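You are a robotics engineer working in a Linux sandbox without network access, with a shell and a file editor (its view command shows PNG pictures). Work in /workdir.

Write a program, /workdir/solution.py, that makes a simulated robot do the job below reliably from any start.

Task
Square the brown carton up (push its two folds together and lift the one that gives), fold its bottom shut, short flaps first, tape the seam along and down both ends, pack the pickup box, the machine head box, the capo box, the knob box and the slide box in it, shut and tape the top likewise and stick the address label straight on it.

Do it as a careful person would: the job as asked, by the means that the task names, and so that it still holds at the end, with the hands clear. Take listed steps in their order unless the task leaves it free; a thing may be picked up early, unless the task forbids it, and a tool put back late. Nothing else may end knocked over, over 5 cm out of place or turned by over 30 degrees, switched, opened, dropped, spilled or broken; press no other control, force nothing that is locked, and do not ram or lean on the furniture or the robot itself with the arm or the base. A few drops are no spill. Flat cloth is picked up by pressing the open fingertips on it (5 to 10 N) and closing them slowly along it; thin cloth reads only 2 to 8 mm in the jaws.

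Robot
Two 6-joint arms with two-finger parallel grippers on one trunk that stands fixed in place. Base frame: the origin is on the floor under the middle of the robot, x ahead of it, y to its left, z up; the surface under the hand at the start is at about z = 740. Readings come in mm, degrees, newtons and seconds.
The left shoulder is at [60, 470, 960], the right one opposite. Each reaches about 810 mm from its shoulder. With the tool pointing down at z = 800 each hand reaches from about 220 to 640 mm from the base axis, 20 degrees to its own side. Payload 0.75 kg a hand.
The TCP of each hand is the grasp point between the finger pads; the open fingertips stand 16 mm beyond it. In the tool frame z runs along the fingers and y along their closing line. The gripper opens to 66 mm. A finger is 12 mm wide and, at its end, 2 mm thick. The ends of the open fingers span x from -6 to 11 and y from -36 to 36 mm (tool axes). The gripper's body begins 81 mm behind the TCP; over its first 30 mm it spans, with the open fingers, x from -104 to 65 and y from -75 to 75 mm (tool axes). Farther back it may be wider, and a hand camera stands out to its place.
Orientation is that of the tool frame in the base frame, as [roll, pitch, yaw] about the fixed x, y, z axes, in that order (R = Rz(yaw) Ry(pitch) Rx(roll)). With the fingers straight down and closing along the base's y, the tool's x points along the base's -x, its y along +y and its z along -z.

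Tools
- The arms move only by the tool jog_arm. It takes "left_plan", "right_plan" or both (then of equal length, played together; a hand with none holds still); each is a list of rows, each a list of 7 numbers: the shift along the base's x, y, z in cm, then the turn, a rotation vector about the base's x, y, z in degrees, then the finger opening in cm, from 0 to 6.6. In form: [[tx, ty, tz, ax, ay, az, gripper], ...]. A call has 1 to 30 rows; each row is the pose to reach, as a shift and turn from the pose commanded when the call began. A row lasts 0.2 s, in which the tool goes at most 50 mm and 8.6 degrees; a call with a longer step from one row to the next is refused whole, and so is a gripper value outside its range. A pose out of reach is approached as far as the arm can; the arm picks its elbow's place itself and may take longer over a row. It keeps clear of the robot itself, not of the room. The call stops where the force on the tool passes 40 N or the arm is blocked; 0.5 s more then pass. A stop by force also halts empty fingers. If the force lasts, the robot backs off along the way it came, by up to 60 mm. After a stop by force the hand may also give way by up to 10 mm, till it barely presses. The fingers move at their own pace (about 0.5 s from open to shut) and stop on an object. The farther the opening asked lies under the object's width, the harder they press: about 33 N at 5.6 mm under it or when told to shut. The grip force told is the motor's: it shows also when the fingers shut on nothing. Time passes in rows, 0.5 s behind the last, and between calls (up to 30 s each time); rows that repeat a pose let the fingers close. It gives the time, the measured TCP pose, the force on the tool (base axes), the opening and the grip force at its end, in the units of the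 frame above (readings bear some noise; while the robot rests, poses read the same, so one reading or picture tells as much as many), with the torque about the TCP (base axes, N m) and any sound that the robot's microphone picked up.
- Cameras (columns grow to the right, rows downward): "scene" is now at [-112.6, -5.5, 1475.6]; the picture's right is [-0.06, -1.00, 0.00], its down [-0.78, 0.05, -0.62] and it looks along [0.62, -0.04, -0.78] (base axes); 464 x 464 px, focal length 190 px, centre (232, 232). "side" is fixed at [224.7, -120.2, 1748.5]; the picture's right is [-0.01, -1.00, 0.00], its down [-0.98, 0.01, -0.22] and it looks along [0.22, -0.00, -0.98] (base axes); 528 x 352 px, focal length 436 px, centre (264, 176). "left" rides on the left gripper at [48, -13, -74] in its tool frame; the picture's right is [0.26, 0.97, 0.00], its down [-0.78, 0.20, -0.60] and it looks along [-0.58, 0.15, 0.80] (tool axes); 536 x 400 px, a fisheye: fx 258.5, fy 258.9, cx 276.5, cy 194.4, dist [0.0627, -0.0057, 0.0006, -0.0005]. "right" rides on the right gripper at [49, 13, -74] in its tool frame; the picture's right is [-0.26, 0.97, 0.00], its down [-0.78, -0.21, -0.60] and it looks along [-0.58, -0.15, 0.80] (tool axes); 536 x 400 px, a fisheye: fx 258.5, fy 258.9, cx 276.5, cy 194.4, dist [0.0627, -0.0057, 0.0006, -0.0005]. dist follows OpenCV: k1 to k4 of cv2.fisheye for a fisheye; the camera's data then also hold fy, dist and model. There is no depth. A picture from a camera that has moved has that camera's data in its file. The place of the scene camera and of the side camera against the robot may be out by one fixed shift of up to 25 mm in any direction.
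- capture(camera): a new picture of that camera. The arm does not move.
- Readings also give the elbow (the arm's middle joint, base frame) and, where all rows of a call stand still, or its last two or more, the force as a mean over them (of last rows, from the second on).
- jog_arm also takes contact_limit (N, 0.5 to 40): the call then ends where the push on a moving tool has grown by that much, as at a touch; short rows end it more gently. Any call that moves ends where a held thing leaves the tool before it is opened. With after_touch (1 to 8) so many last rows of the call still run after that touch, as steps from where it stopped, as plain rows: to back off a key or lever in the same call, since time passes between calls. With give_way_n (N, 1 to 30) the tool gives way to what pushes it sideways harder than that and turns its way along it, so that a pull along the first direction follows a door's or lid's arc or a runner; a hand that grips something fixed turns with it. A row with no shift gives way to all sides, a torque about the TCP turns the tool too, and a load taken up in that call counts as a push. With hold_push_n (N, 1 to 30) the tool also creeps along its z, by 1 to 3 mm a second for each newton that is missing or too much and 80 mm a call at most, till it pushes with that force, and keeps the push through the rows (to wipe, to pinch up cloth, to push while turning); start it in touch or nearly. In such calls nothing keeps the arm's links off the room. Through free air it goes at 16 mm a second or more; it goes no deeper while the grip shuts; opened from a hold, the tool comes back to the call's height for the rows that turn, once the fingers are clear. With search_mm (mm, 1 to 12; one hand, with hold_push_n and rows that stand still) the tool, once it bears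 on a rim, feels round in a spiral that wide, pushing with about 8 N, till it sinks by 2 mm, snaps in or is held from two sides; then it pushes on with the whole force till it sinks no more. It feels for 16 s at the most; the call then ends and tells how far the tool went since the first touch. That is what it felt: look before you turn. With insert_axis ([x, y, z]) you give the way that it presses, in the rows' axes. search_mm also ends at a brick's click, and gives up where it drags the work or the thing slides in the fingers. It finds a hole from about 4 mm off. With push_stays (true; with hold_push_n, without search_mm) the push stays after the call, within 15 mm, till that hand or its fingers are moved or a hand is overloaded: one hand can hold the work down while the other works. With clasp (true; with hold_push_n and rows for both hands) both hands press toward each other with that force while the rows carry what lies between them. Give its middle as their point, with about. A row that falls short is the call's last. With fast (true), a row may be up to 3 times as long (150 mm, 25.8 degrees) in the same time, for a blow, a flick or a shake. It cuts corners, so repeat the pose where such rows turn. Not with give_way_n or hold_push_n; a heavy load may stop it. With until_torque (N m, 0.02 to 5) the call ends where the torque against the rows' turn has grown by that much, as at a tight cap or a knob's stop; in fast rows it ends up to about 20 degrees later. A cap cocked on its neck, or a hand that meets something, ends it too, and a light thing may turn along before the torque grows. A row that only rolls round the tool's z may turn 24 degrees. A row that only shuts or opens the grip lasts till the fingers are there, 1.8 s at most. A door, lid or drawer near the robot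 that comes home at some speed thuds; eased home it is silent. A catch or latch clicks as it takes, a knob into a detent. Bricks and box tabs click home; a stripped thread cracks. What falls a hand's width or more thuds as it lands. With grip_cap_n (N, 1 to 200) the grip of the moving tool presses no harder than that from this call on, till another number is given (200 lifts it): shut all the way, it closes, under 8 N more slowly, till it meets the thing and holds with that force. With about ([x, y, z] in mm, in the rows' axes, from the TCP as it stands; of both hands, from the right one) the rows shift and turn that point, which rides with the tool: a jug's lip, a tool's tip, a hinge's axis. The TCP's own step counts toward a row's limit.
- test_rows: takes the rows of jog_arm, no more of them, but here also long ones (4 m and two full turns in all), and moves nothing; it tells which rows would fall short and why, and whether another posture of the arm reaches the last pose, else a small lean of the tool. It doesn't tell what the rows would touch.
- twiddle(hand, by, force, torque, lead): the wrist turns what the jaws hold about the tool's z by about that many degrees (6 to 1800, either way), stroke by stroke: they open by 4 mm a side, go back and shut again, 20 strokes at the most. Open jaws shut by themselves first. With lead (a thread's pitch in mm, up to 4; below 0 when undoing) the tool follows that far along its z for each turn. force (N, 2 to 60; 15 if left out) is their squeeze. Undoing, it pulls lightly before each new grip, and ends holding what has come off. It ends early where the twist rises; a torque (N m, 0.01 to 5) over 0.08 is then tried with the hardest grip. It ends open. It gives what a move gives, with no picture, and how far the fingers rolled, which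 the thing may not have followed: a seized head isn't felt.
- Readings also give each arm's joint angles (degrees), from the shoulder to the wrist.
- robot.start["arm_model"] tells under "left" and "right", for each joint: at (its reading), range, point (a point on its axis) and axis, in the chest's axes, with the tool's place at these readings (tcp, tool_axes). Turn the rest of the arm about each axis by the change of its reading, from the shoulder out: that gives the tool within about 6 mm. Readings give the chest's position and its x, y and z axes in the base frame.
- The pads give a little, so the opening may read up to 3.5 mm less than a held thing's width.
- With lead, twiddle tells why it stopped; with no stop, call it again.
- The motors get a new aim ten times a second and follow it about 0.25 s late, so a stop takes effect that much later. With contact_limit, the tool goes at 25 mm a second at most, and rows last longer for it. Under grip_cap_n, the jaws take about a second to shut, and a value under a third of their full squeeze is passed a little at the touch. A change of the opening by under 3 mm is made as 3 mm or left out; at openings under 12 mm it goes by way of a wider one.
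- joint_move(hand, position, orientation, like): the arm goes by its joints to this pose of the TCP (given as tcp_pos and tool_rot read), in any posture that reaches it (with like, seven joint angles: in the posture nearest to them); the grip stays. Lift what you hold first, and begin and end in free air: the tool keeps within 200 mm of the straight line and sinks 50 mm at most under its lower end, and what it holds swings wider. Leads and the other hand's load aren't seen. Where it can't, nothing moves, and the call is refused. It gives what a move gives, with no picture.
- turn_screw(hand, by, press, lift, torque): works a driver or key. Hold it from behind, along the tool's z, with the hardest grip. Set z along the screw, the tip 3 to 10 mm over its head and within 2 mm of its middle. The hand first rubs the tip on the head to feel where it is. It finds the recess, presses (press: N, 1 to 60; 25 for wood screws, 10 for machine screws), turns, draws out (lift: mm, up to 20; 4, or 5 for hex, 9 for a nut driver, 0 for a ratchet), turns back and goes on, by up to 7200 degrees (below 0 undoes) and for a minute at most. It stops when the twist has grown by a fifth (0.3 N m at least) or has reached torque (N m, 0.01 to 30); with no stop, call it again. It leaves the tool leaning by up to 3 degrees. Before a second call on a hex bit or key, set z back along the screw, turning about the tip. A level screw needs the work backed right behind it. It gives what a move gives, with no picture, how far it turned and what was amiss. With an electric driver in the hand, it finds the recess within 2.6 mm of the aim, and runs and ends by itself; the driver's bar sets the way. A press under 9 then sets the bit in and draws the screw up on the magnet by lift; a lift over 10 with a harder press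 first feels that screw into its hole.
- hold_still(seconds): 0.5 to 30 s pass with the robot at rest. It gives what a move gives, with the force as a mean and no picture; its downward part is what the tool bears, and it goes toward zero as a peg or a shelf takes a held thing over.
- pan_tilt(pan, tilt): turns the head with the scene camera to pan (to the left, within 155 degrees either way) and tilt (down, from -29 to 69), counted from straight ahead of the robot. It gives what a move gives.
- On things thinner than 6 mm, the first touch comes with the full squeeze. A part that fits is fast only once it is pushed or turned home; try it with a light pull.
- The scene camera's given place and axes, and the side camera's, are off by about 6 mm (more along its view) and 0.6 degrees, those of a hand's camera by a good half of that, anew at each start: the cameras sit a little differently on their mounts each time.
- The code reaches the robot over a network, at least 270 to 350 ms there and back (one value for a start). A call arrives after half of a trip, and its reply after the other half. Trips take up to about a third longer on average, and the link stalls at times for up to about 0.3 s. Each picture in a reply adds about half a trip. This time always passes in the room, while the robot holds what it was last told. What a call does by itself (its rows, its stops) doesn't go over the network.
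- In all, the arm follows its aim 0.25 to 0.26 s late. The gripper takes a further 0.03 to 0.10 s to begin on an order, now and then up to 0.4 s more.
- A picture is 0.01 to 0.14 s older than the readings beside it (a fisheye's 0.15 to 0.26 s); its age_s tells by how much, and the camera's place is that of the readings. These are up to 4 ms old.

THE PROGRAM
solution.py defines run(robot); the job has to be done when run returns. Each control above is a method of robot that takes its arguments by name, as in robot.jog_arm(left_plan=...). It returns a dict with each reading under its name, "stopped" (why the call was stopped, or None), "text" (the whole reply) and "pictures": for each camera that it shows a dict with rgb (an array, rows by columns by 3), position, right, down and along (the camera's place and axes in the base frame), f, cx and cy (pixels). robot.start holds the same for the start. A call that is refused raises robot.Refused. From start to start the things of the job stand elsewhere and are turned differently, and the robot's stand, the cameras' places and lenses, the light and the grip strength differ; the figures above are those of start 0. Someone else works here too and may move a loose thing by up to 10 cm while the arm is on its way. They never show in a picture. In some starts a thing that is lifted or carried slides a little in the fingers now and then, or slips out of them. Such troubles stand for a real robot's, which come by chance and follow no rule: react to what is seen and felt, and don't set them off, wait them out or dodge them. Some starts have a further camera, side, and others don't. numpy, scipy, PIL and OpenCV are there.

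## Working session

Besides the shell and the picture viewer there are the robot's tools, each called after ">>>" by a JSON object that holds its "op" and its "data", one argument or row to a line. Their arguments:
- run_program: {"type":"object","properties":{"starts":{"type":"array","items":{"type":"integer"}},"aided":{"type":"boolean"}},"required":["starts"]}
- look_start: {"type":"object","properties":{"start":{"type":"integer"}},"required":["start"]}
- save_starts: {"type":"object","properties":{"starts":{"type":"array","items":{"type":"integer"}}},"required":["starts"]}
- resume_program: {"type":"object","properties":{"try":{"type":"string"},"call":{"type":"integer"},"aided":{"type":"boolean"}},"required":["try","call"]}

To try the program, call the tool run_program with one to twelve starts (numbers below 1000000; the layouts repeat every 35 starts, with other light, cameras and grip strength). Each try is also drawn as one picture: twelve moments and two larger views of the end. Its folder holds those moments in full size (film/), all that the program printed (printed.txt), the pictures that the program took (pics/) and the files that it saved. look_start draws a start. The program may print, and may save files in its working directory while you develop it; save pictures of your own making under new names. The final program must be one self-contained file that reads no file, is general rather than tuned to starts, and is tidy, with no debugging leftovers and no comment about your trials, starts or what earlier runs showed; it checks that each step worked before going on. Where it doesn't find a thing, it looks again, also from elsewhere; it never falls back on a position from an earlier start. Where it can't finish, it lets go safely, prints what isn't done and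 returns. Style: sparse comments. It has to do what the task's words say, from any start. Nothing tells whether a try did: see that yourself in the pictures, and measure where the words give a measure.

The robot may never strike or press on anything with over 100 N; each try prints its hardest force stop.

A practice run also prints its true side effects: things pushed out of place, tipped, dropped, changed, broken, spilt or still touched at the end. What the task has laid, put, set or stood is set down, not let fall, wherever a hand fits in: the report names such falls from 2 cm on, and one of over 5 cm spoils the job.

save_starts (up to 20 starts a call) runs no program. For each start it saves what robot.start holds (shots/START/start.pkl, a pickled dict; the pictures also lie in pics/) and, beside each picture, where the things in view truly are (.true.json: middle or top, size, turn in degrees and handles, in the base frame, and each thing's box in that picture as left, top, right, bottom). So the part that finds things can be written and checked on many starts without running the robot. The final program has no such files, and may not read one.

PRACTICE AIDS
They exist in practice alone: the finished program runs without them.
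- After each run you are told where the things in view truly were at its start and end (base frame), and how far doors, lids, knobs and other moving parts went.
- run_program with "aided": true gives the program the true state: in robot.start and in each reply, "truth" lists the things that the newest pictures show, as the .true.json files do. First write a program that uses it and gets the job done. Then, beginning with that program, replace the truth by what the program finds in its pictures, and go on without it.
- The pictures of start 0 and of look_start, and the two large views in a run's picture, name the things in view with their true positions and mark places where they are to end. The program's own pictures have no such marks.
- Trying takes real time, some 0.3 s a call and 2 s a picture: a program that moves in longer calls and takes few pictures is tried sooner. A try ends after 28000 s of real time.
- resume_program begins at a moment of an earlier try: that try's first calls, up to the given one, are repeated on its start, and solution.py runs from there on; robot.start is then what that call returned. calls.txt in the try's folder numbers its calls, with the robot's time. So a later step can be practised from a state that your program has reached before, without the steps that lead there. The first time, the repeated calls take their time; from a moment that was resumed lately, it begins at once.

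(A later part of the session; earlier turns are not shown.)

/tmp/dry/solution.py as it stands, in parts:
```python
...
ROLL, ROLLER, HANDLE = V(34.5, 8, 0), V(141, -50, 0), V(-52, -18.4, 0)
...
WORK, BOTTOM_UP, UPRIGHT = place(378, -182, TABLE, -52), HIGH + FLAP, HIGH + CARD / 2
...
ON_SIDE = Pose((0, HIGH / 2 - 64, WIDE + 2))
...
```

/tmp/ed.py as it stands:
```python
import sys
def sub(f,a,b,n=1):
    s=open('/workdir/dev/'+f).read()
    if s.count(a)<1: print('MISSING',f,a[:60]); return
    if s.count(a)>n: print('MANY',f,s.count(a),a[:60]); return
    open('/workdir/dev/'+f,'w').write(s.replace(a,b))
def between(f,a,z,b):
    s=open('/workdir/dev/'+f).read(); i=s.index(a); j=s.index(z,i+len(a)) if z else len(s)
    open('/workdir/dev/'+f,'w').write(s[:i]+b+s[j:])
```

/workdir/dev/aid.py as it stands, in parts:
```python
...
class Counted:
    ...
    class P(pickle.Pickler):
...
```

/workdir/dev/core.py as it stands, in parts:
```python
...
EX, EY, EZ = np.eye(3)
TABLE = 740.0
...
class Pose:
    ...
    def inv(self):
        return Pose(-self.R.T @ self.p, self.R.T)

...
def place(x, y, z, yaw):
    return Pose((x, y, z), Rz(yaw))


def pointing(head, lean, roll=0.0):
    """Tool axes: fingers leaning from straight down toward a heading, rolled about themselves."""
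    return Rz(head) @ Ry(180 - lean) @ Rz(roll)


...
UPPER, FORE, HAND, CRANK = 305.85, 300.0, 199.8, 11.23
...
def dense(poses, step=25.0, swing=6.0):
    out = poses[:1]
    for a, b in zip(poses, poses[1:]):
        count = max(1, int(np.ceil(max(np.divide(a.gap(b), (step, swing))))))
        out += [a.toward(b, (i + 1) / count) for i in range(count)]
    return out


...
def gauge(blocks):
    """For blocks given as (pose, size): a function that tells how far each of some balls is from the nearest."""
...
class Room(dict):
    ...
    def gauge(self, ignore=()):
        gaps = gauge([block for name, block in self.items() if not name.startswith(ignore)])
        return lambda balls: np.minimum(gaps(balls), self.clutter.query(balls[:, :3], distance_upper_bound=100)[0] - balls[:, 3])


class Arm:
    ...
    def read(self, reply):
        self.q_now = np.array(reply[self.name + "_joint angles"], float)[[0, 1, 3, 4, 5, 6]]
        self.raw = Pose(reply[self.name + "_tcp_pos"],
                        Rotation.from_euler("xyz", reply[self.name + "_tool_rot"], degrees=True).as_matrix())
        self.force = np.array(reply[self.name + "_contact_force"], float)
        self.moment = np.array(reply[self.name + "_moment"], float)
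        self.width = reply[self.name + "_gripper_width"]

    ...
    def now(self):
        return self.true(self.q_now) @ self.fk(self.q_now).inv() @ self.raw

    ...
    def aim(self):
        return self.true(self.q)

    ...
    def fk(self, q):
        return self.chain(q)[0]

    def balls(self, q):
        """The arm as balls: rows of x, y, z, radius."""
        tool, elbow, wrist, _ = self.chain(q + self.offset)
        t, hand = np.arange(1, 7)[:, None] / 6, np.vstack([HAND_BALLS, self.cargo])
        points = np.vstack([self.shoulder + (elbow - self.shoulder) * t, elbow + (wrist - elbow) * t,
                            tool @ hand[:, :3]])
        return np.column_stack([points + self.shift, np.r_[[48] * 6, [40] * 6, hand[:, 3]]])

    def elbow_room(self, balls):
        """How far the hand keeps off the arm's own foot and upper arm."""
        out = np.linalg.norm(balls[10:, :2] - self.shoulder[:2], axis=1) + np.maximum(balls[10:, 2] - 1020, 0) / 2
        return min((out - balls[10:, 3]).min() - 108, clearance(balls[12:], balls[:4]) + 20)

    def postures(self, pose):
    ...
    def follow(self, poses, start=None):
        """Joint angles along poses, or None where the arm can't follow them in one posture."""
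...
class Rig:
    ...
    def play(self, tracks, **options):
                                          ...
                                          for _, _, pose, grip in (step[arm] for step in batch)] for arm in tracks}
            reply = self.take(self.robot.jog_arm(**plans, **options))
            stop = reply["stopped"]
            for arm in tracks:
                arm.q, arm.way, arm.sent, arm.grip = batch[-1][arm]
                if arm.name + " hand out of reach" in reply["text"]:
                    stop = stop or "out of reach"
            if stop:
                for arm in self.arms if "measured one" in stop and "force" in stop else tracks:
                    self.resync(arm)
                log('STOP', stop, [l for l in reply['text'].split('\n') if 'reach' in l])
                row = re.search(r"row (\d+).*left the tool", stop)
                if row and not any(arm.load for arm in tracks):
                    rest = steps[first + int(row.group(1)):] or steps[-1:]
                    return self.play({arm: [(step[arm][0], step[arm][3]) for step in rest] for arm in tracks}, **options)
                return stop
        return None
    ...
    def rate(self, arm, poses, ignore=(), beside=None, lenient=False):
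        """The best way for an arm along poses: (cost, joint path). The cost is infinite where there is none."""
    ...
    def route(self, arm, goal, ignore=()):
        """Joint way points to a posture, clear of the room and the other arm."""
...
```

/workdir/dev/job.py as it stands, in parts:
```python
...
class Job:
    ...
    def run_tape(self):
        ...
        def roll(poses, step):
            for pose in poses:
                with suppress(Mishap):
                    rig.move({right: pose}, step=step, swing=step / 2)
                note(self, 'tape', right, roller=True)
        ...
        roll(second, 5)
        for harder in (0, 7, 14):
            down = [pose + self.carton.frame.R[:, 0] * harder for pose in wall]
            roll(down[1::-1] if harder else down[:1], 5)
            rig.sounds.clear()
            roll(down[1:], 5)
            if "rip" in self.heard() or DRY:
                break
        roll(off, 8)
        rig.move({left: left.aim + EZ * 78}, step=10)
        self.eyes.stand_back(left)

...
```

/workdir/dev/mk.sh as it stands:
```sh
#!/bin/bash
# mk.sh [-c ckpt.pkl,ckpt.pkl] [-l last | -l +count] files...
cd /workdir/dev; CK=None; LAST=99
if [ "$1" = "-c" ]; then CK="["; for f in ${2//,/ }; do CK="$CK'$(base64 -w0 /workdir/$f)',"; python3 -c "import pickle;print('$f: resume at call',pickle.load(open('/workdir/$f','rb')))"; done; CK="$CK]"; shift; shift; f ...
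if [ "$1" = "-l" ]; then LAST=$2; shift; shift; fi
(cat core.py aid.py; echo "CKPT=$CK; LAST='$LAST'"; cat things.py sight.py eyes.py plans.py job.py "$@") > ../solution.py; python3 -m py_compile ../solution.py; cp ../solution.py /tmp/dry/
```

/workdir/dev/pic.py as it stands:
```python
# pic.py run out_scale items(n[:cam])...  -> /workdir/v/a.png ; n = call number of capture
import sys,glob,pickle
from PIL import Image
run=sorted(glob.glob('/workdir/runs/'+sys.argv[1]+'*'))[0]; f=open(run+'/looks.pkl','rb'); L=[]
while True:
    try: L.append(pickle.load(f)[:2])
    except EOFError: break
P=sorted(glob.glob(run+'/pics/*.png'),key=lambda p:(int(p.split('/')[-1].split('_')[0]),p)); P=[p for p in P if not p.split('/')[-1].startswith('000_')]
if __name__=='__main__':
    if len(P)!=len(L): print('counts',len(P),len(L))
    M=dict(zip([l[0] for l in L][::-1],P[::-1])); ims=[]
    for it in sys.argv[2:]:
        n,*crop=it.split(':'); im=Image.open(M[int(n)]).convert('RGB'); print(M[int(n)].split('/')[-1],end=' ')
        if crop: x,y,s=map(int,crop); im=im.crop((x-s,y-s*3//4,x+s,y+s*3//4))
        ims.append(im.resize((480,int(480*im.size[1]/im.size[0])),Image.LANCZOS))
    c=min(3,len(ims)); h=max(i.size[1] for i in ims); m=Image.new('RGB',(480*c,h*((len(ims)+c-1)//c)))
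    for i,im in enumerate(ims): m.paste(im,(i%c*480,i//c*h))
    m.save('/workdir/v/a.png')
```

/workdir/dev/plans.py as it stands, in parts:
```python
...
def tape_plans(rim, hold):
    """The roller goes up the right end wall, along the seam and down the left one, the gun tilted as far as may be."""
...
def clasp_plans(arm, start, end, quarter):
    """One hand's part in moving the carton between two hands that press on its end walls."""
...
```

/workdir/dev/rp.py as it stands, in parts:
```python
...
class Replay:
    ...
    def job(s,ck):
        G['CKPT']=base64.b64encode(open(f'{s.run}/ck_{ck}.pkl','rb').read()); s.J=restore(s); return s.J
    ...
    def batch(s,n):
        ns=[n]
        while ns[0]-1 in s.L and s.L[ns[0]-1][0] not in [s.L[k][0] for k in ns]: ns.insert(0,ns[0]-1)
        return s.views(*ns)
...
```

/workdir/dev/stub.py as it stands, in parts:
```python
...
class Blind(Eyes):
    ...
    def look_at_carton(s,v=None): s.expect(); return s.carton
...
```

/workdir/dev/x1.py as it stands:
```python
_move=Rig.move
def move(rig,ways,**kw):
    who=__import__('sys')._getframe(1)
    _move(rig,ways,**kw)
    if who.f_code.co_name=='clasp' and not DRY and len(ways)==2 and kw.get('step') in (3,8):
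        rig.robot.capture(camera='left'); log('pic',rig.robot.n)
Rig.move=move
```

```bash
cd /workdir; sed -n '584,596p' runs/087_start13/calls.txt | cut -c1-330; cat > /tmp/a.py <<'E'
exec(open('/workdir/dev/rp.py').read())
R=Replay('082_start13'); J=R.job(6); v=R.batch(587); 
c=J.eyes.look_at_carton(v); rig=J.rig; arm=J.left
print(arm.q, arm.aim.p)
plans=clasp_plans(arm,c.frame-EZ*64,J.lying@ON_SIDE,90)
for k in (3,10):
  cost,path=rig.rate(arm,sum(plans[k],[]),('carton',),lenient=True)
  way=rig.route(arm,path[0]); print(k,way)
  at=arm.q
  for q in way:
    for t in np.linspace(0,1,7):
        x=at+(q-at)*t; b=arm.balls(x); print(x,arm.fk(x).p,round(arm.elbow_room(b)),round(rig.room.gauge(('table','carton'))(b).min()))
    at=q
E
python3 /tmp/a.py
```

```text
584 1113.2 s capture
585 1113.7 s capture
586 1114.2 s capture
587 1114.7 s capture
588 1121.0 s jog_arm
589 1122.1 s joint_move
590 1125.2 s jog_arm
591 1126.3 s jog_arm
592 1128.7 s jog_arm
593 1129.0 s capture
594 1130.1 s jog_arm
595 1130.4 s capture
596 1137.3 s jog_arm
[ 32.7  -3.3  97.3  37.   62.5 -67.6] [ 352.7  153.4 1098. ]
3 [array([ 83.1,  32.9,  90. , -72.3,  50.3, 136.8])]
[ 32.7  -3.3  97.3  37.   62.5 -67.6] [ 358.9  151.4 1094.4] 256 131
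[ 41.1   2.7  96.1  18.8  60.5 -33.5] [ 356.5  137.  1033.1] 264 130
[49.5  8.8 94.9  0.6 58.4  0.5] [355.9 120.9 986.6] 261 128
[ 57.9  14.8  93.7 -17.6  56.4  34.6] [354.2  95.8 954.5] 271 126
[ 66.3  20.8  92.5 -35.9  54.4  68.6] [345.1  57.  933.9] 275 123
[ 74.7  26.8  91.3 -54.1  52.3 102.7] [319.9   4.8 920.3] 281 103
[ 83.1  32.9  90.  -72.3  50.3 136.8] [270.9 -54.9 908.2] 286 63
10 [array([ 79. ,  28.2,  92.3, -60.3,  39.4, -46.3])]
[ 32.7  -3.3  97.3  37.   62.5 -67.6] [ 358.9  151.4 1094.4] 256 131
[ 40.4   2.   96.5  20.8  58.6 -64.1] [ 360.3  134.8 1040.8] 265 130
[ 48.1   7.2  95.6   4.6  54.8 -60.5] [360.9 114.8 999.2] 268 129
[ 55.8  12.5  94.8 -11.6  50.9 -57. ] [357.9  86.7 968.6] 271 127
[ 63.6  17.7  94.  -27.8  47.1 -53.4] [346.3  48.  946.4] 277 125
[ 71.3  23.   93.2 -44.1  43.2 -49.9] [319.9  -0.1 928.7] 282 122
[ 79.   28.2  92.3 -60.3  39.4 -46.3] [273.9 -52.6 911.3] 286 89
```

```bash
cd /workdir; cat > /tmp/a.py <<'E'
exec(open('/workdir/dev/rp.py').read())
import re
for run in ('082_start13','082_start0','082_start6','085_start13'):
  R=Replay(run); 
  for ck in range(1,14):
    if os.path.exists(f'{R.run}/ck_{ck}.pkl'):
        J=R.job(ck); print(run,ck,*[f'{a.name} {a.now.p-a.aim.p} {a.astray}' for a in J.rig.arms])
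E
python3 /tmp/a.py; awk '/===== 5/,/===== 6/' runs/082_start13/log.txt | grep -vE "^tape #" | /tmp/f 200 | tail -22;  awk '/===== 7/,/===== 8/' runs/085_start13/log.txt | grep -B4 RESYNC| /tmp/f 200;  grep -B6 RESYNC runs/085_start13/log.txt | /tmp/f 200
```

```text
082_start13 1 left [ 3.6 -1.7  0.5] False right [-0.1  0.9 -1.6] False
082_start13 2 left [-4.5  3.9  2.3] False right [ 0.2  1.  -0.4] False
082_start13 3 left [-2.3 -0.6  1.7] False right [-0.5  2.9  1.1] False
082_start13 4 left [ 3.  -3.4  1.1] False right [-3.1  1.1 -0.1] False
082_start13 5 left [-2.6  0.  -2.7] False right [-0.1  0.3  0.4] False
082_start13 6 left [-1.  -1.7 32.8] False right [ 0.8  0.5 -0.4] False
082_start0 1 left [ 2.7 -0.5  0.2] False right [-0.4 -2.3  1. ] False
082_start0 2 left [-2.1  0.4 -1. ] False right [-0.6 -0.2  0. ] False
082_start0 3 left [1.5 0.2 3.2] False right [-2.4 -0.   2.9] False
082_start0 4 left [0.2 1.7 9.8] False right [1.1 0.4 0.2] False
082_start0 5 left [-2.3  1.4 -3.4] False right [0.5 0.3 0.2] False
082_start0 6 left [-0.1  1.9  1.9] False right [-0.1 -1.4 -0.8] False
082_start0 7 left [ 1.5 -0.2  4.5] False right [ 0.8 -0.8  0.1] False
082_start0 8 left [ 0.2  0.4 10.4] False right [-0.1  0.8  0.4] False
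082_start0 9 left [-0.2 -0.6 -1.8] False right [-0.5  0.6 -0.2] False
082_start0 10 left [-0.6  2.8  3.8] False right [-0.3  0.5  0.1] False
082_start0 11 left [-1.4  0.  -1. ] False right [ 0.3  0.4 -0. ] False
082_start0 12 left [ 0.3 -0.7  1. ] False right [ 0.4 -1.  -0. ] False
082_start0 13 left [0.8 1.  7.6] False right [-0.7  0.4  0.5] False
082_start6 1 left [ 1.2 -0.2 12.3] False right [0.5 0.5 0.7] False
082_start6 2 left [ 1.  -2.1 -1.2] False right [ 0.6 -0.2  1. ] False
082_start6 3 left [1.1 0.8 2. ] False right [-2.3  0.7  0.9] False
082_start6 4 left [0.5 1.6 8.4] False right [0.5 0.6 1.4] False
082_start6 5 left [-0.5  0.2 -1.2] False right [0.1 1.7 1.1] False
082_start6 6 left [0.5 2.9 1.6] False right [-0.9 -0.1  0.6] False
082_start6 7 left [-0.7  2.4 -1.5] False right [ 0.  -0.8  0.7] False
082_start6 8 left [-2.1  4.2  1.4] False right [-1.4  1.3  1.6] False
082_start6 9 left [-2.6  1.   1.8] False right [ 1.2 -0.4  1.5] False
082_start6 10 left [-2.4  3.4  2.4] False right [-0.2 -0.5  2.4] False
082_start6 11 left [-0.9 -1.2 -0.7] False right [0.2 1.  1.4] False
082_start6 12 left [-0.8  2.7  2. ] False right [0.5 0.1 1. ] False
082_start6 13 left [0.4 2.4 6.9] False right [-0.4  2.   0.1] False
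085_start13 7 left [ 1.9  2.5 -0.7] False right [ 0.5  0.6 -2.2] False
085_start13 8 left [ 0.3 -3.6  1.4] False right [-0.2  0.5 -0.9] False
begin start_tape right 2.1 [0] 1 [ -8.4 -9.1 96.6 43.9 63.4 -38.4]
 see gun #511 227/70 [ 497.3 -398.2 1085.6] 121 err[-3.7 -3.2 -4.4] -0.7 [1.5 0.4]
 see carton #511 119/15 [ 373.3 -180.2 922. ] -60 S skew 90(88.4) flaps [90. 89. 63. 42.]([88.5, 88.2, 52.5, 45.3]) err[-4.9 -2.9] -0.2
begin start_tape left 1.2 [0] 18 [66.7 41.1 44. -7.8 47.9 4.8]
span #516 l e[ 7.6 4.2 30.7] F[ 2.7 -0.9 14.9] w66 | C[306, -218, 871] yaw-60 tilt90 bbf=90 fbf=90 lbf=89.7 lw=88.2 rbf=89.7 
 see carton #520 104/1 [ 372.9 -178.8 922. ] -60 S skew 88(88.2) flaps [90. 89. 92. 92.]([89.7, 89.7, 90.0, 90.0]) err[-5.6 0.7] 0.1
tape way 0 3
tape way 0 4
begin run_tape left 16.7 [0] 48 [ 47.5 49.8 41. 44.3 66.8 -75. ]
 see carton #538 103/3 [ 373.1 -179.3 922. ] -61 S skew 89(88.1) flaps [90. 89. 89. 89.]([89.7, 89.7, 90.0, 90.0]) err[-4.6 -1.1] -0.8
begin run_tape left 16.5 [0] 48 [ 47.3 51.4 38.1 44.2 68.6 -74.6]
steady #540 l e[ 3.7 -1.6 17.6] F[ 6.8 1.8 15.5] w21 | C[306, -218, 871] yaw-60 tilt90 bbf=90 btf=1.6 fbf=89.9 lbf=89.7 lw=88.1 rbf=89.7 
tape way 0 8
STOP stopped in row 4 (right hand): the arm was blocked; the commanded pose is now the measured one []
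begin return_gun right 17.9 [2] 5 [-20.7 30.5 59.1 -9. 101.5 132.9]
 see gun #570 216/21 [ 468.2 -649.1 934.4] 29 err[-4.8 0.9 -3.6] 2.2 [2.1 1.8]
begin return_gun right 14.7 [2] 5 [-21.1 30. 59.7 -7.5 100.4 133.2]
gun down #575 r e[1.4 2.9 2.6] F[-3.8 -3.3 4.4] w22 | C[306, -218, 871] yaw-60 tilt90 bbf=90 lbf=89.7.9 lw=88 
 see carton #583 163/4 [ 372.9 -180.1 922. ] -60 S skew 88(88.0) flaps [90. 90. 88. 84.]([89.7, 89.7, 89.9, 90.0]) err[-5.8 -0.1] -0.1
TAPE [1.0, 1.0, 1.0, 1.0, 0.89, 1.0, 1.0] [90. 90.1 87.8 83.8]
CHECKPOINT 6 583
===== 6 turn it on its side t 1111.1 call 583
RESYNC right False [ 55.5 -28.2 3.2]
begin clasp left 2.8 [10] 20 [ 82.7 29.9 89.3 -59.1 42.7 -45.5]
RESYNC left False [-1.2 -5.6 30.8]
--
RESYNC right False [ 55.5 -28.2 3.2]
```

```bash
cd /workdir; awk '/===== 5/,/===== 6/' runs/082_start13/log.txt | grep -E "^tape #|STOP" | /tmp/f 150 | tail -18; grep -B12 "RESYNC right" runs/085_start13/log.txt | cut -c1-200; grep -h STOP runs/08*/log.txt | sed -E 's/[0-9.]+/N/g' | sort | uniq -c
```

```text
tape #544 r e[ 1. -0.4 5.4] F[ 7.2 -2.7 0.1] w22 roller[-120. 0.2 9.8] 13rip | C[306, -218, 871] yaw-60 tilt90 bbf=90 btf=1.5 fbf=89.9 lbf=
tape #545 r e[ 0.6 -0.6 -2.2] F[ 7.2 -4.5 -4.2] w22 roller[-133. -2.1 -2. ] 13rip | C[306, -218, 871] yaw-60 tilt90 bbf=90 btf=1.5 fbf=89.9 lbf=
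tape #546 r e[-1.9 -1.1 -4.4] F[-4.4 1.5 -5.5] w22 roller[-127. -1. -9.] 13rip | C[306, -218, 871] yaw-60 tilt90 bbf=90 btf=1.5 fbf=89.9 lbf=89.
tape #547 r e[-1.9 -2.8 -4.6] F[-11.1 4.5 -4.4] w23 roller[-116.6 -3.7 -12.9] 14rip | C[306, -218, 871] yaw-60 tilt90 bbf=90 btf=1.5 fbf=89.9 l
tape #548 r e[-0.8 -3.2 -4.4] F[-8.5 3.5 -3.6] w23 roller[-114.1 -4.8 -27.7] 0rip | C[306, -218, 871] yaw-60 tilt90 bbf=90 btf=1.5 fbf=89.9 lbf=8
tape #549 r e[-1.9 -2.7 -4.7] F[-3.4 -0.4 -2.1] w23 roller[-111.9 -4.4 -47.7] 0rip | C[306, -218, 871] yaw-60 tilt90 bbf=90 btf=1.5 fbf=89.9 lbf=8
tape #550 r e[-0.6 -4. -5.1] F[-5.4 0.6 -6.5] w24 roller[-105.1 -5.9 -25.8] 0rip | C[306, -218, 871] yaw-60 tilt90 bbf=90 btf=1.5 fbf=89.9 lbf=8
tape #551 r e[-1.5 -2.5 0.1] F[-3.2 0.6 -6.1] w23 roller[-109.6 -3.5 -8.8] 0rip | C[306, -218, 871] yaw-60 tilt90 bbf=90 btf=1.5 fbf=89.9 lbf=8
tape #552 r e[-2.2 -2.9 1.4] F[-4.2 0.1 -2.7] w24 roller[-108.8 -3.8 -22.3] 0rip | C[306, -218, 871] yaw-60 tilt90 bbf=90 btf=1.5 fbf=89.9 lbf=8
tape #553 r e[-2.3 -3.8 -3.9] F[-2.7 -0.4 -1.7] w24 roller[-104.9 -5.2 -46.1] 0rip | C[306, -218, 871] yaw-60 tilt90 bbf=90 btf=1.5 fbf=89.9 lbf=8
tape #554 r e[-0.4 -1.9 -5.9] F[-4.2 -0.2 -6.6] w23 roller[-96.8 -4.6 -25.1] 0rip | C[306, -218, 871] yaw-60 tilt90 bbf=90 btf=1.5 fbf=89.9 lbf=89.7
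tape #555 r e[-0.1 -1.2 -2.1] F[-3.6 0.7 -7. ] w23 roller[-99.8 -2.8 -9. ] 0rip | C[306, -218, 871] yaw-60 tilt90 bbf=90 btf=1.5 fbf=89.9 lbf=89.7
tape #556 r e[-2.5 -2.6 -3.8] F[-1.8 -0. -1.3] w23 roller[-100.9 -5. -25.9] 0rip | C[306, -218, 871] yaw-60 tilt90 bbf=90 btf=1.5 fbf=89.9 lbf=8
tape #557 r e[-2.7 -3. -3.7] F[-2.4 -0.5 -2.4] w23 roller[-98. -4.7 -45.7] 0rip | C[306, -218, 871] yaw-60 tilt90 bbf=90 btf=1.5 fbf=89.9 lbf=89.7
tape #558 r e[ 0.1 -0.8 -4.5] F[ 9. -3.9 -4.7] w22 roller[-151.4 -4.7 -47.1] 0rip snap | C[306, -218, 871] yaw-60 tilt90 bbf=90 btf=1.5 fbf=89.9 l
STOP stopped in row 4 (right hand): the arm was blocked; the commanded pose is now the measured one []
tape #559 r e[-0.1 -0.2 0. ] F[ 0.5 -0.2 -3.5] w22 roller[-142.4 -11.6 -94.6] 0rip snap | C[306, -218, 871] yaw-60 tilt90 bbf=90 btf=1.5 fbf=89.9 l
tape #561 r e[ -2.5 -2.6 -20.6] F[-1.1 1.9 -5.6] w22 roller[-184.8 -5. 63. ] 0rip snap | C[306, -218, 871] yaw-60 tilt90 bbf=90 btf=1.5 fbf=89.
TEXT 611 right_mean force: [-2.82, -1.82, 10.43]
upended #612 r e[ 3.   1.  -2.8] F[-0.9  0.5  0.6] w2  | C[448, -126, 800] yaw-53 tilt92 bbf=89.8 btf=1 fbf=89.8 ftf=-2 ltf=0.9 lw=88 rtf=-0 
begin aim right 1.2 [0] 20 [ -24.5   -7.8   98.6   36.1  102.1 -103.7]
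  see carton #620 162/17 [ 373.3 -176.   842.6] -53 S skew 88(88.0) flaps [ 3. -2.  0.  0.]([0.9, -0.0, 1.0, 0.2]) err[-9.5  3.3] 0.2
  see slide box #620 7/2 [478.4 291.2 756. ] 8 err[-9.6 -4.8  0. ] 8.0 [72. 32. 32.]
  see knob box #620 21/0 [362.9 177.4 754. ] 61 err[-5.1  1.4  0. ] 2.2 [56. 40. 28.]
  see capo box #620 15/0 [456.9 222.5 753. ] 133 err[-7.1  0.5  0. ] -1.7 [78. 42. 26.]
  see machine head box #620 35/1 [375.7 351.8 756. ] -0 err[-5.3 -0.2  0. ] 0.8 [96. 52. 32.]
  see pickup box #620 6/4 [375.9 263.8 759. ] -0 err[-6.1 -2.2  0. ] -0.2 [88. 52. 38.]
begin aim left 1.0 [0] 40 [ 30.1  -2.2 102.2   2.1  80.6  -6.7]
begin aim left 1.0 [0] 20 [ 32.6  -0.9  99.7  36.8  61.7 -69.5]
begin aim right 3.4 [18] 40 [  73.1   42.3   43.5  -19.2   60.5 -116.7]
RESYNC right False [ 55.5 -28.2   3.2]
      2 STOP stopped in row N (right hand): the arm was blocked; the commanded pose is now the measured one []
      7 STOP stopped in row N (right hand): the force on the tool passed its limit at N N (the readings are from after the stop); the commanded pose is now the measured one []
     12 STOP stopped in row N (right hand): the held thing left the tool; the commanded pose is now the measured one []
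```

```bash
cd /workdir; grep -B1 -A1 -E "STOP" runs/08*/log.txt | grep -v "^--" | sed -E 's/runs.//; s/.log.txt//; s/\|.*//; s/; the commanded.*//' | cut -c1-150 | head -64
```

```text
080_start22-      22.8 [0.3 0.2 0.1] TRUE tilt -58.9 roller [-172.4   17.   -64.7] side -4.7 89
080_start22:STOP stopped in row 6 (right hand): the arm was blocked
080_start22-MISHAP (-190, 85, 0) stopped in row 6 (right hand): the arm was blocked
082_start0-creased #309 l e[ 6.1 -8.7  2.2] F[-3.6 -7.1  3.7] w0 r e[2.7 7.9 8.5] F[ 2.2  2.3 11.7] w45  
082_start0:STOP stopped in row 3 (right hand): the held thing left the tool
082_start0-begin aim left 1.5 [0] 20 [ 30.3  -0.9  99.5  41.5  65.2 -69.5]
082_start0-begin fold_far right 0.3 [0] 5 [35.8 34.4 47.1 17.5 77.1  4.2]
082_start0:STOP stopped in row 4 (right hand): the force on the tool passed its limit at 40 N (the readings are from after the stop)
082_start0-MISHAP stopped in row 4 (right hand): the force on the tool passed its limit at 40 N (the readings are from after the stop)
082_start13-creased #329 l e[ 3.2 -7.  -3.8] F[-4.5 -6.8  2.3] w0 r e[ 0.5  7.7 11.9] F[ 2.3  1.9 17.7] w46  
082_start13:STOP stopped in row 4 (right hand): the held thing left the tool
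082_start13-begin aim left 1.7 [0] 20 [ 32.6  -0.9  99.7  36.8  61.7 -69.5]
082_start13-creased #374 l e[-1.9 -2.4 -4.8] F[ -9.2 -10.1   2.2] w0 r e[-2.6  9.2 17.7] F[ 6.  -0.4 24.3] w46  
082_start13:STOP stopped in row 4 (right hand): the held thing left the tool
082_start13-begin aim left 1.6 [0] 20 [ 32.6  -0.9  99.7  36.8  61.7 -69.5]
082_start13-tape #558 r e[ 0.1 -0.8 -4.5] F[ 9.  -3.9 -4.7] w22 roller[-151.4   -4.7  -47.1] 0rip snap 
082_start13:STOP stopped in row 4 (right hand): the arm was blocked
082_start13-tape #559 r e[-0.1 -0.2  0. ] F[ 0.5 -0.2 -3.5] w22 roller[-142.4  -11.6  -94.6] 0rip snap 
082_start2-stop #173 l e[1.1 1.2 4.9] F[-8.9 -9.3 14.2] w0  
082_start2:STOP stopped in row 7 (right hand): the force on the tool passed its limit at 58 N (the readings are from after the stop)
082_start2-MISHAP stopped in row 7 (right hand): the force on the tool passed its limit at 58 N (the readings are from after the stop)
082_start2-stop #200 l e[1.6 2.9 7.1] F[-4.5 -5.2  9.6] w0  
082_start2:STOP stopped in row 8 (right hand): the force on the tool passed its limit at 47 N (the readings are from after the stop)
082_start2-MISHAP stopped in row 8 (right hand): the force on the tool passed its limit at 47 N (the readings are from after the stop)
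082_start2-stop #224 l e[1.1 3.1 7.1] F[-5.9 -5.6 10.2] w0  
082_start2:STOP stopped in row 8 (right hand): the force on the tool passed its limit at 56 N (the readings are from after the stop)
082_start2-MISHAP stopped in row 8 (right hand): the force on the tool passed its limit at 56 N (the readings are from after the stop)
082_start2-stop #250 l e[-0.5  3.4  4.9] F[-10.1 -10.6  12.5] w0  
082_start2:STOP stopped in row 7 (right hand): the force on the tool passed its limit at 48 N (the readings are from after the stop)
082_start2-MISHAP stopped in row 7 (right hand): the force on the tool passed its limit at 48 N (the readings are from after the stop)
082_start2-stop #277 l e[1.7 2.7 7.1] F[-5.4 -6.2  9.4] w0  
082_start2:STOP stopped in row 7 (right hand): the force on the tool passed its limit at 57 N (the readings are from after the stop)
082_start2-MISHAP stopped in row 7 (right hand): the force on the tool passed its limit at 57 N (the readings are from after the stop)
082_start2-stop #303 l e[-0.5  2.8  4.6] F[-7.5 -8.9 11.4] w0  
082_start2:STOP stopped in row 7 (right hand): the force on the tool passed its limit at 47 N (the readings are from after the stop)
082_start2-MISHAP stopped in row 7 (right hand): the force on the tool passed its limit at 47 N (the readings are from after the stop)
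082_start3-creased #301 l e[ 4.2 -9.3 -1.2] F[-6.1 -6.2  4. ] w0 r e[ 2.3  8.1 11.2] F[ 2.6  1.9 14.1] w47  
082_start3:STOP stopped in row 3 (right hand): the held thing left the tool
082_start3-begin aim left 1.7 [0] 20 [ 33.4  -1.3 100.6  35.6  64.8 -66. ]
082_start3-creased #361 l e[ 4.8 -9.5 -0.7] F[-5.2 -5.8  2.4] w0 r e[ 2.   7.2 10.6] F[ 2.   2.2 13.5] w46  
082_start3:STOP stopped in row 3 (right hand): the held thing left the tool
082_start3-begin aim left 1.7 [0] 20 [ 33.4  -1.3 100.6  35.6  64.8 -66. ]
082_start4-creased #317 l e[ 0.2 -4.7 -4.9] F[-9.4 -8.9  2.5] w0 r e[ 1.  10.  15.3] F[ 6.8  1.9 22.6] w46  
082_start4:STOP stopped in row 4 (right hand): the held thing left the tool
082_start4-begin aim left 1.7 [0] 20 [ 31.7  -0.7  99.8  37.8  64.6 -69.2]
082_start4-creased #353 l e[ 3.  -4.1 -3. ] F[-4.5 -7.3  2.7] w0 r e[1.2 6.8 9.4] F[ 3.6  2.5 13.6] w46  
082_start4:STOP stopped in row 5 (right hand): the held thing left the tool
082_start4-begin aim left 1.7 [0] 20 [ 31.7  -0.7  99.8  37.8  64.6 -69.2]
082_start6-cradled #355 l e[0.4 4.9 4.9] F[-5.7 -0.4  2.7] w0 r e[ 5.1  4.  11.4] F[ 6.4 -3.6 20. ] w47  
082_start6:STOP stopped in row 5 (right hand): the held thing left the tool
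082_start6-begin crease left 1.5 [1] 9 [ 66.7  27.6 110.9  55.2 -33.3 -33.8]
082_start6-creased #478 l e[  2.3 -10.8  -2.4] F[ 0.8 -4.2 -3. ] w0 r e[ 4.3  8.1 17.9] F[ 4.7  2.1 19.9] w46  
082_start6:STOP stopped in row 4 (right hand): the held thing left the tool
082_start6-begin aim left 1.8 [0] 20 [ 29.5  -1.3  99.5  45.1  66.4 -69.1]
082_start8-creased #285 l e[ 1.7 -5.6 -4. ] F[-6.9 -8.1  2.3] w0 r e[-1.8  7.6 17.7] F[ 5.  -0.2 20.6] w46  
082_start8:STOP stopped in row 4 (right hand): the held thing left the tool
082_start8-begin aim left 1.7 [0] 20 [ 32.3  -1.2 100.2  37.9  65.2 -66.2]
083_start3-creased #652 l e[ 4.7 -7.1 -1.3] F[ -7.8 -10.1   3.4] w0 r e[-1.2  8.  17.5] F[ 6.4  0.  24.3] w47  
083_start3:STOP stopped in row 5 (right hand): the held thing left the tool
086_start2-TEXT 215 stopped in row 4 (right hand): the held thing left the tool
086_start2:STOP stopped in row 4 (right hand): the held thing left the tool
086_start2-begin aim left 1.8 [0] 20 [ 31.1  -1.5 100.5  38.7  66.4 -68. ]
```

```bash
cd /workdir; cat > /tmp/a.py <<'E'
exec(open('/workdir/dev/rp.py').read())
R=Replay('082_start13'); J=R.job(6); rig=J.rig; arm=J.right
for lean in (48,):
  hold=Pose(HANDLE, pointing(0, lean, 180))
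  for z in (BOTTOM_UP,UPRIGHT):
    F=place(373,-180,TABLE+z,-60)
    plan=tape_plans(F,hold)[0]
    cost,path=rig.rate(arm,sum(plan,[]),('carton',),lenient=True); P=dense(sum(plan,[])); print(z,cost)
    for p,q in list(zip(P,path))[-26:]: print(F.inv()@(p@hold.inv()@ROLLER),p.p,q, round(np.linalg.norm(p.p-p.R[:,2]*HAND-arm.shoulder)))
E
python3 /tmp/a.py; sed -n '556,562p' runs/082_start13/calls.txt
```

```text
182.0 inf
556 1055.6 s jog_arm
557 1057.4 s jog_arm
558 1059.6 s jog_arm
559 1061.2 s jog_arm
560 1068.0 s jog_arm
561 1069.9 s jog_arm
562 1072.3 s jog_armTraceback (most recent call last):
  File "/tmp/a.py", line 9, in <module>
    for p,q in list(zip(P,path))[-26:]: print(F.inv()@(p@hold.inv()@ROLLER),p.p,q, round(np.linalg.norm(p.p-p.R[:,2]*HAND-arm.shoulder)))
                    ~~~^^^^^^^^
TypeError: 'NoneType' object is not iterable
```

```bash
cd /workdir; cat > /tmp/a.py <<'E'
exec(open('/workdir/dev/rp.py').read())
R=Replay('082_start13'); J=R.job(6); rig=J.rig; arm=J.right
hold=J.first_hold
for z in (BOTTOM_UP,UPRIGHT):
    F=place(373,-180,TABLE+z,-60)
    plan=tape_plans(F,hold)[0]; P=dense(sum(plan,[]))
    for q0 in arm.postures(P[0]):
      path=arm.follow(P,q0); print(z,q0, path is not None)
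      for p,q in list(zip(P,path or []))[-26::2]: print(F.inv()@(p@hold.inv()@ROLLER),p.p,q, round(np.linalg.norm(p.p-p.R[:,2]*HAND-arm.shoulder)))
E
python3 /tmp/a.py
```

```text
182.0 [ -5.5  -3.3  88.5  39.5  66.8 -34.2] False
182.0 [  -5.5   -3.3   88.5 -140.5  -67.6  145.8] False
102.65 [ -5.5  -2.4 102.8  44.7  54.9 -44.8] True
[-89.1   0.    0.4] [ 287.2  -35.2 1019.5] [ 79.1  19.3  85.9 -49.7  74.   53.1] 482
[-103.9    0.     0.9] [ 265.4    2.6 1003.9] [ 83.8  30.9  73.4 -53.5  84.   49.2] 519
[-114.7    0.     1. ] [245.6  36.8 980.5] [ 87.3  44.2  58.4 -58.4  93.6  42.2] 556
[-126.7    0.     2.8] [229.8  64.3 959.2] [ 89.6  57.7  40.5 -63.8 101.5  32.4] 587
[-122.    0.   -0.] [228.8  66.  946.6] [ 89.8  61.   38.1 -65.8 102.8  30.4] 590
[-110.    0.  -18.] [234.8  55.6 928.6] [ 89.3  58.7  46.2 -64.8 100.2  35.8] 578
[-128.3    0.   -39.1] [228.   67.4 914.5] [ 89.8  62.6  39.9 -63.5 100.5  35.7] 588
[-152.3    0.   -36.5] [224.3  73.8 937.7] [ 89.7  58.8  39.6 -59.5  98.6  37.9] 588
[-160.5    0.   -26. ] [233.6  57.7 972.2] [ 87.9  46.   53.4 -53.8  91.3  45.5] 566
[-172.7    0.   -10.2] [ 242.9   41.6 1006.6] [ 85.6  35.3  62.5 -48.7  84.5  50. ] 547
[-181.1    0.    10.6] [ 255.    20.6 1039.6] [ 82.5  25.2  70.6 -43.7  77.4  52.6] 527
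[-184.4    0.    35.9] [ 269.9   -5.3 1071.1] [ 78.3  15.5  77.7 -38.   70.3  53. ] 507
[-188.2    0.    67.2] [ 284.9  -31.2 1102.7] [ 73.2   7.1  82.5 -30.6  64.1  50.9] 492
102.65 [  -5.5   -2.4  102.8 -135.3  -55.6  135.2] False
```

```bash
cd /workdir/dev; python3 - <<'E'
exec(open('/tmp/ed.py').read())
sub('core.py','''if "measured one" in stop and "force" in stop else tracks''','''if "force" in stop or "blocked" in stop else tracks''')
sub('job.py','roll(off, 8)','roll(off, 6)')
E
./mk.sh -c runs/082_start13/ck_6.pkl,runs/082_start0/ck_6.pkl -l +2 stub.py x1.py; awk '/===== 5/,/===== 6/' ../runs/082_start0/log.txt | grep -E "TAPE|see carton|MISH|STOP" | /tmp/f 150 | tail -30
```

```text
runs/082_start13/ck_6.pkl: resume at call 583
runs/082_start0/ck_6.pkl: resume at call 728
 see carton #500 149/10 [ 381. -192. 922.] -54 S skew 90(89.9) flaps [90. 80. 51. 45.]([87.2, 87.1, 50.5, 46.1]) err[-1.8 -5.2] 0.1
 see carton #506 99/6 [ 379.9 -191.3 922. ] -54 S skew 90(89.8) flaps [90. 92. 91. 91.]([89.9, 89.9, 90.1, 90.2]) err[-2.7 -3.8] -0.3
 see carton #524 108/13 [ 380.2 -192.1 922. ] -54 S skew 91(89.7) flaps [90. 91. 88. 89.]([90.0, 90.0, 90.3, 90.2]) err[-1.3 -4.7] -0.0
 see carton #559 172/17 [ 386.6 -199.4 922. ] -52 S skew 90(89.7) flaps [90. 89. 88. 88.]([89.9, 89.9, 90.2, 90.2]) err[-2.3 -4.5] -0.3
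TAPE [1.0, 1.0, 1.0, 1.0, 0.89, 0.04, 1.0] [90. 89.3 88.3 87.8]
 see carton #563 174/17 [ 386.8 -199.5 922. ] -52 S skew 90(89.7) flaps [90. 87. 88. 88.]([89.9, 89.9, 90.2, 90.2]) err[-2.2 -4.5] -0.4
 see carton #589 148/10 [ 386.8 -199.7 922. ] -52 S skew 90(89.7) flaps [90. 84. 88. 88.]([89.9, 89.9, 90.2, 90.2]) err[-2.4 -4.5] -0.3
 see carton #595 92/10 [ 387.5 -199.8 922. ] -52 S skew 90(89.7) flaps [90. 90. 91. 91.]([89.9, 89.9, 90.2, 90.2]) err[-1.9 -4.5] -0.2
 see carton #612 105/12 [ 384.3 -196.6 922. ] -53 S skew 90(89.6) flaps [90. 89. 87. 90.]([90.0, 90.0, 90.3, 90.2]) err[-1.4 -4.9] -0.6
 see carton #645 173/15 [ 391.5 -204.5 922. ] -51 S skew 90(89.6) flaps [90. 86. 88. 88.]([89.9, 89.9, 90.2, 90.2]) err[-2.7 -4.3] 0.2
TAPE [1.0, 1.0, 1.0, 1.0, 0.89, 0.0, 1.0] [90. 86.1 87.6 87.8]
 see carton #649 171/17 [ 391.4 -204.6 922. ] -51 S skew 90(89.6) flaps [90. 85. 88. 87.]([89.9, 89.9, 90.2, 90.2]) err[-2.7 -4.5] 0.2
 see carton #669 146/6 [ 391.4 -204.5 922. ] -51 S skew 90(89.6) flaps [90. 84. 88. 88.]([89.9, 89.9, 90.2, 90.2]) err[-3. -4.1] 0.2
 see carton #678 88/10 [ 391.4 -204.6 922. ] -51 S skew 90(89.6) flaps [90. 89. 91. 91.]([89.9, 89.9, 90.2, 90.2]) err[-2.8 -4.3] 0.3
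 see carton #695 102/6 [ 391.7 -204.4 922. ] -51 S skew 90(89.6) flaps [90. 88. 80. 89.]([89.9, 89.9, 90.2, 90.2]) err[-2. -4.8] -0.1
 see carton #728 177/12 [ 398.7 -212. 922. ] -49 S skew 90(89.5) flaps [90. 85. 88. 88.]([89.9, 89.9, 90.2, 90.2]) err[-2.6 -3.6] 0.0
TAPE [1.0, 1.0, 1.0, 1.0, 0.89, 0.0, 1.0] [90. 85. 87.9 88.4]
```

>>> {"op": "resume_program", "data": {
  "try": "082_start0",
  "call": 728,
  "aided": true
}}

```text
start 0: the program ran to its end; ended at 1534 s after 59 calls; force stops 1, the hardest at 40 N; side effects: none; picture: runs/088_start0/film.png
truly, at the start (base frame, mm): brown carton middle [449.0, -266.0, 742.0], turned -75.0 degrees; pickup box middle [291.0, 147.0, 759.0], turned 78.0 degrees; brown carton inside top [406.0, -277.0, 823.0], turned -75.0 degrees; machine head box middle [401.0, 160.0, 756.0], turned -11.0 degrees; capo box middle [385.0, 18.0, 753.0], turned -90.0 degrees; knob box middle [373.0, -95.0, 754.0], turned 180.0 degrees; slide box middle [606.0, -84.0, 756.0], turned -89.0 degrees; address label middle [538.0, 56.0, 815.0], turned -60.0 degrees; brown carton front bottom flap middle [361.0, -289.0, 742.0], turned to 0.0 degrees (shut 90.0, open 0.0); brown carton back bottom flap middle [401.0, -443.0, 751.0], turned to 0.0 degrees (shut 90.0, open 0.0); brown carton left bottom flap middle [354.0, -249.0, 748.0], turned to 0.0 degrees (shut 90.0, open 0.0); brown carton back wall middle [489.0, -420.0, 751.0], turned to 178.0 degrees (shut 90.0, open 0.0); brown carton left wall middle [439.0, -227.0, 748.0], turned to 2.0 degrees (shut 90.0, open 0.0); brown carton front top flap middle [537.0, -243.0, 742.0], turned to 0.0 degrees (shut 90.0, open 0.0); brown carton left top flap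 middle [523.0, -205.0, 748.0], turned to 0.0 degrees (shut 90.0, open 0.0); brown carton back top flap middle [578.0, -397.0, 751.0], turned to 0.0 degrees (shut 90.0, open 0.0)
truly, at the end (base frame, mm): brown carton middle [445.0, -129.0, 792.0], turned -51.0 degrees; pickup box middle [291.0, 147.0, 759.0], turned 78.0 degrees; brown carton inside top [381.0, -180.0, 748.0], turned -51.0 degrees; machine head box middle [401.0, 160.0, 756.0], turned -11.0 degrees; capo box middle [363.0, 261.0, 759.0], turned -28.0 degrees; knob box middle [454.0, 236.0, 754.0], turned -179.0 degrees; slide box middle [300.0, 311.0, 756.0], turned -120.0 degrees; address label middle [538.0, 56.0, 815.0], turned -60.0 degrees; brown carton left top flap middle [305.0, -86.0, 880.0], turned to 1.0 degrees (shut 90.0, open 0.0); brown carton front top flap middle [444.0, -130.0, 884.0], turned to 1.3 degrees (shut 90.0, open 0.0); brown carton left wall middle [305.0, -85.0, 792.0], turned to 89.5 degrees (shut 90.0, open 0.0); brown carton right top flap middle [457.0, -276.0, 880.0], turned to -0.5 degrees (shut 90.0, open 0.0); brown carton back top flap middle [318.0, -232.0, 884.0], turned to 0.8 degrees (shut 90.0, open 0.0); label feeder middle [560.0, 69.0, 777.0], turned -60.0 degrees; brown carton left bottom flap middle [331.0, -117.0, 745.0], turned to 89.7 degrees (shut 90.0, open 0.0); red tape gun middle [471.0, -659.0, 769.0], turned 7.0 degrees
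truly, parts that move: brown carton front bottom flap turns from 90 (shut) to 0 (open) degrees: 0 at the start, -5.7 to 90.3 on the way, 90 at the end; brown carton back bottom flap turns from 90 (shut) to 0 (open) degrees: 0 at the start, -14.5 to 90.3 on the way, 90 at the end; brown carton left bottom flap turns from 90 (shut) to 0 (open) degrees: 0 at the start, 0 to 90 on the way, 89.7 at the end; brown carton back wall turns from 90 (shut) to 0 (open) degrees: 178 at the start, 77.7 to 178 on the way, 90.5 at the end; brown carton left wall turns from 90 (shut) to 0 (open) degrees: 2 at the start, 2 to 102.3 on the way, 89.5 at the end; brown carton front top flap turns from 90 (shut) to 0 (open) degrees: 0 at the start, -1.6 to 15.8 on the way, 1.3 at the end; brown carton left top flap turns from 90 (shut) to 0 (open) degrees: 0 at the start, 0 to 1.4 on the way, 1 at the end; brown carton back top flap turns from 90 (shut) to 0 (open) degrees: 0 at the start, -1.3 to 11.6 on the way, 0.8 at the end
```

```bash
cd /workdir; r=$(ls -d runs/0* | tail -1); echo $r; grep -E "clasp|eased|let go|^pic|see carton|RESYNC|TEXT|STOP" $r/log.txt | /tmp/f 230; python3 dev/pic.py 082_start0 725:250:250:90 726:290:250:90 728:268:150:200 631:250:250:90 632:290:250:90 634:268:150:200
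```

```text
runs/088_start0
 see carton #732 179/14 [ 398.7 -212.1 922. ] -49 S skew 90(89.5) flaps [90. 85. 89. 88.]([89.9, 89.9, 90.2, 90.2]) err[-2.6 -3.7] 0.0
begin clasp left 2.0 [4] 30 [ 74.4 28.3 100.2 67.9 -25.3 -143.7]
begin clasp right 1.6 [1] 30 [ 0.8 46.1 57.3 42.1 108.3 141.6]
pic 738
clasp0 #738 l e[-3.5 -2.2 -5.8] F[-14.4 1.9 0.5] w0 r e[ 8.8 -1.8 1.6] F[14.4 6.7 0.2] w0 | C[341, -264, 871] yaw-49 tilt90 bbf=90.2 fbf=90.2 lbf=89.9 ltf=1 lw=89.5 rbf=89.9.5 
pic 740
clasp1 #740 l e[-3.4 -2.7 -6.3] F[-15.2 1.9 1.5] w0 r e[ 9.4 -2.4 1.5] F[14.9 5.9 -0.4] w0 | C[341, -265, 871] yaw-49 tilt90 bbf=90.2 fbf=90.2 lbf=89.9 ltf=1 lw=89.5 rbf=89.9.5 
clasp2 #741 l e[-2.9 -2.7 -5. ] F[-1.4 -1.7 -3.2] w0 r e[ 9.9 -3. -0.3] F[11.4 5.2 -2.2] w0 | C[317, -233, 874] yaw-52 tilt90 bbf=90.1 fbf=90.1 lbf=89.8 ltf=1 lw=89.5 rbf=89.9.5 
clasp3 #742 l e[-3.3 -1.9 -5.8] F[-5.7 0.9 1.8] w0 r e[ 9.5 -2.4 1. ] F[7.4 1.3 3.5] w0 | C[317, -232, 871] yaw-52 tilt90 bbf=90.1 fbf=90.1 lbf=89.8 ltf=1 lw=89.5 rbf=89.8.5 
eased #743 l e[-0.3 0.7 -1.6] F[1.4 0.7 1.5] w0 r e[ 0.5 -0.3 -0.5] F[ 0.2 1.9 -1.9] w0 | C[317, -232, 871] yaw-52 tilt90 bbf=90.1 fbf=90.1 lbf=89.8 ltf=1 lw=89.5 rbf=89.8.5 
pic 745
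let go #745 l e[-1.2 0.3 -2.3] F[ 4.1 -1.8 -3.4] w0 r e[-0.2 -1.6 -0.2] F[-5.3 -5.2 0.4] w0 | C[317, -232, 871] yaw-52 tilt90 bbf=90.1 fbf=90.1 lbf=89.8 ltf=1 lw=89.5 rbf=89.8.5 
 see carton #752 188/11 [ 379.3 -185.6 922. ] -52 S skew 90(89.5) flaps [91. 86. 86. 87.]([89.8, 89.8, 90.1, 90.1]) err[-1.5 -4.8] 0.2
begin clasp left 8.5 [2] 20 [ 83.7 39. 78. -61.9 64. -43.9]
begin clasp right 8.6 [13] 20 [ -7.8 32.4 110. 85.6 80.1 49.1]
pic 757
clasp0 #757 l e[-2.4 -1.9 0.4] F[-14.1 2.9 3.9] w0 r e[8.6 1.4 0.9] F[10.6 3.8 1.2] w0 | C[320, -236, 872] yaw-51 tilt90 bbf=90.1 fbf=90.1 lbf=89.8 ltf=1 lw=89.5 rbf=89.8.5 
pic 759
clasp1 #759 l e[-3.2 -2. 0.4] F[-14.2 3.3 3.4] w0 r e[9.7 1.2 1. ] F[10.8 2.4 -0.5] w0 | C[320, -236, 872] yaw-51 tilt90 bbf=90.1 fbf=90.1 lbf=89.8 ltf=1 lw=89.5 rbf=89.8.5 
clasp2 #760 l e[-2.3 2. -3.9] F[-9.6 -0.3 0.8] w0 r e[ 9.4 -4.2 -1.6] F[ 0.8 -7.5 0. ] w0 | C[452, -171, 917] yaw-66 tilt179 bbf=90.1 fbf=90.1 lbf=89.8 ltf=1 lw=89.5 rbf=89.8.5 
clasp3 #761 l e[-1. 2.6 -1.1] F[-12.5 0.3 3.6] w0 r e[10.7 -2.9 0.9] F[ 8. -0.5 3.3] w0 | C[456, -171, 905] yaw-66 tilt180 bbf=90 fbf=90.1 lbf=89.8 ltf=1 lw=89.5 rbf=89.8.5 
eased #762 l e[ 0. 0.2 -0.2] F[-5.3 -1.7 2.3] w0 r e[1.5 0.2 0.2] F[-1.6 -0.7 -2.9] w0 | C[456, -171, 905] yaw-66 tilt180 bbf=90 fbf=90.1 lbf=89.8 ltf=1 lw=89.5 rbf=89.8.5 
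pic 764
let go #764 l e[-0.9 -0.2 -1.1] F[ 4.6 0.5 -2.9] w0 r e[ 0.6 -0.9 0.6] F[-0.1 -0.3 -2.3] w0 | C[456, -171, 905] yaw-66 tilt180 fbf=90.1 ftf=3.5 lbf=89.8 ltf=1 lw=89.5 rbf=89.8.5 
 see carton #770 224/7 [ 453.6 -175.4] -66 L skew 90(89.5) flaps [ 0. -1. -1. 2.]([1.0, -0.5, 3.5, None]) err[-3.2 -4.5] -0.4
 see carton #774 224/5 [ 453.6 -175.4] -66 L skew 90(89.5) flaps [ 0. -1. -1. 3.]([1.0, -0.5, 3.5, None]) err[-3.2 -4.5] -0.4
TEXT 778 left_mean force: [1.52, -1.24, -0.14]
TEXT 778 right_mean force: [-3.39, -4.13, 8.25]
 see carton #787 215/14 [ 377.3 -183.8 842.6] -52 S skew 90(89.5) flaps [ 1. -2. 1. 1.]([1.0, -0.5, 0.8, 1.3]) err[-3.5 -4. ] -0.6
751_scene.png 752_side.png 754_right.png 657_scene.png 658_side.png 660_right.png 
```

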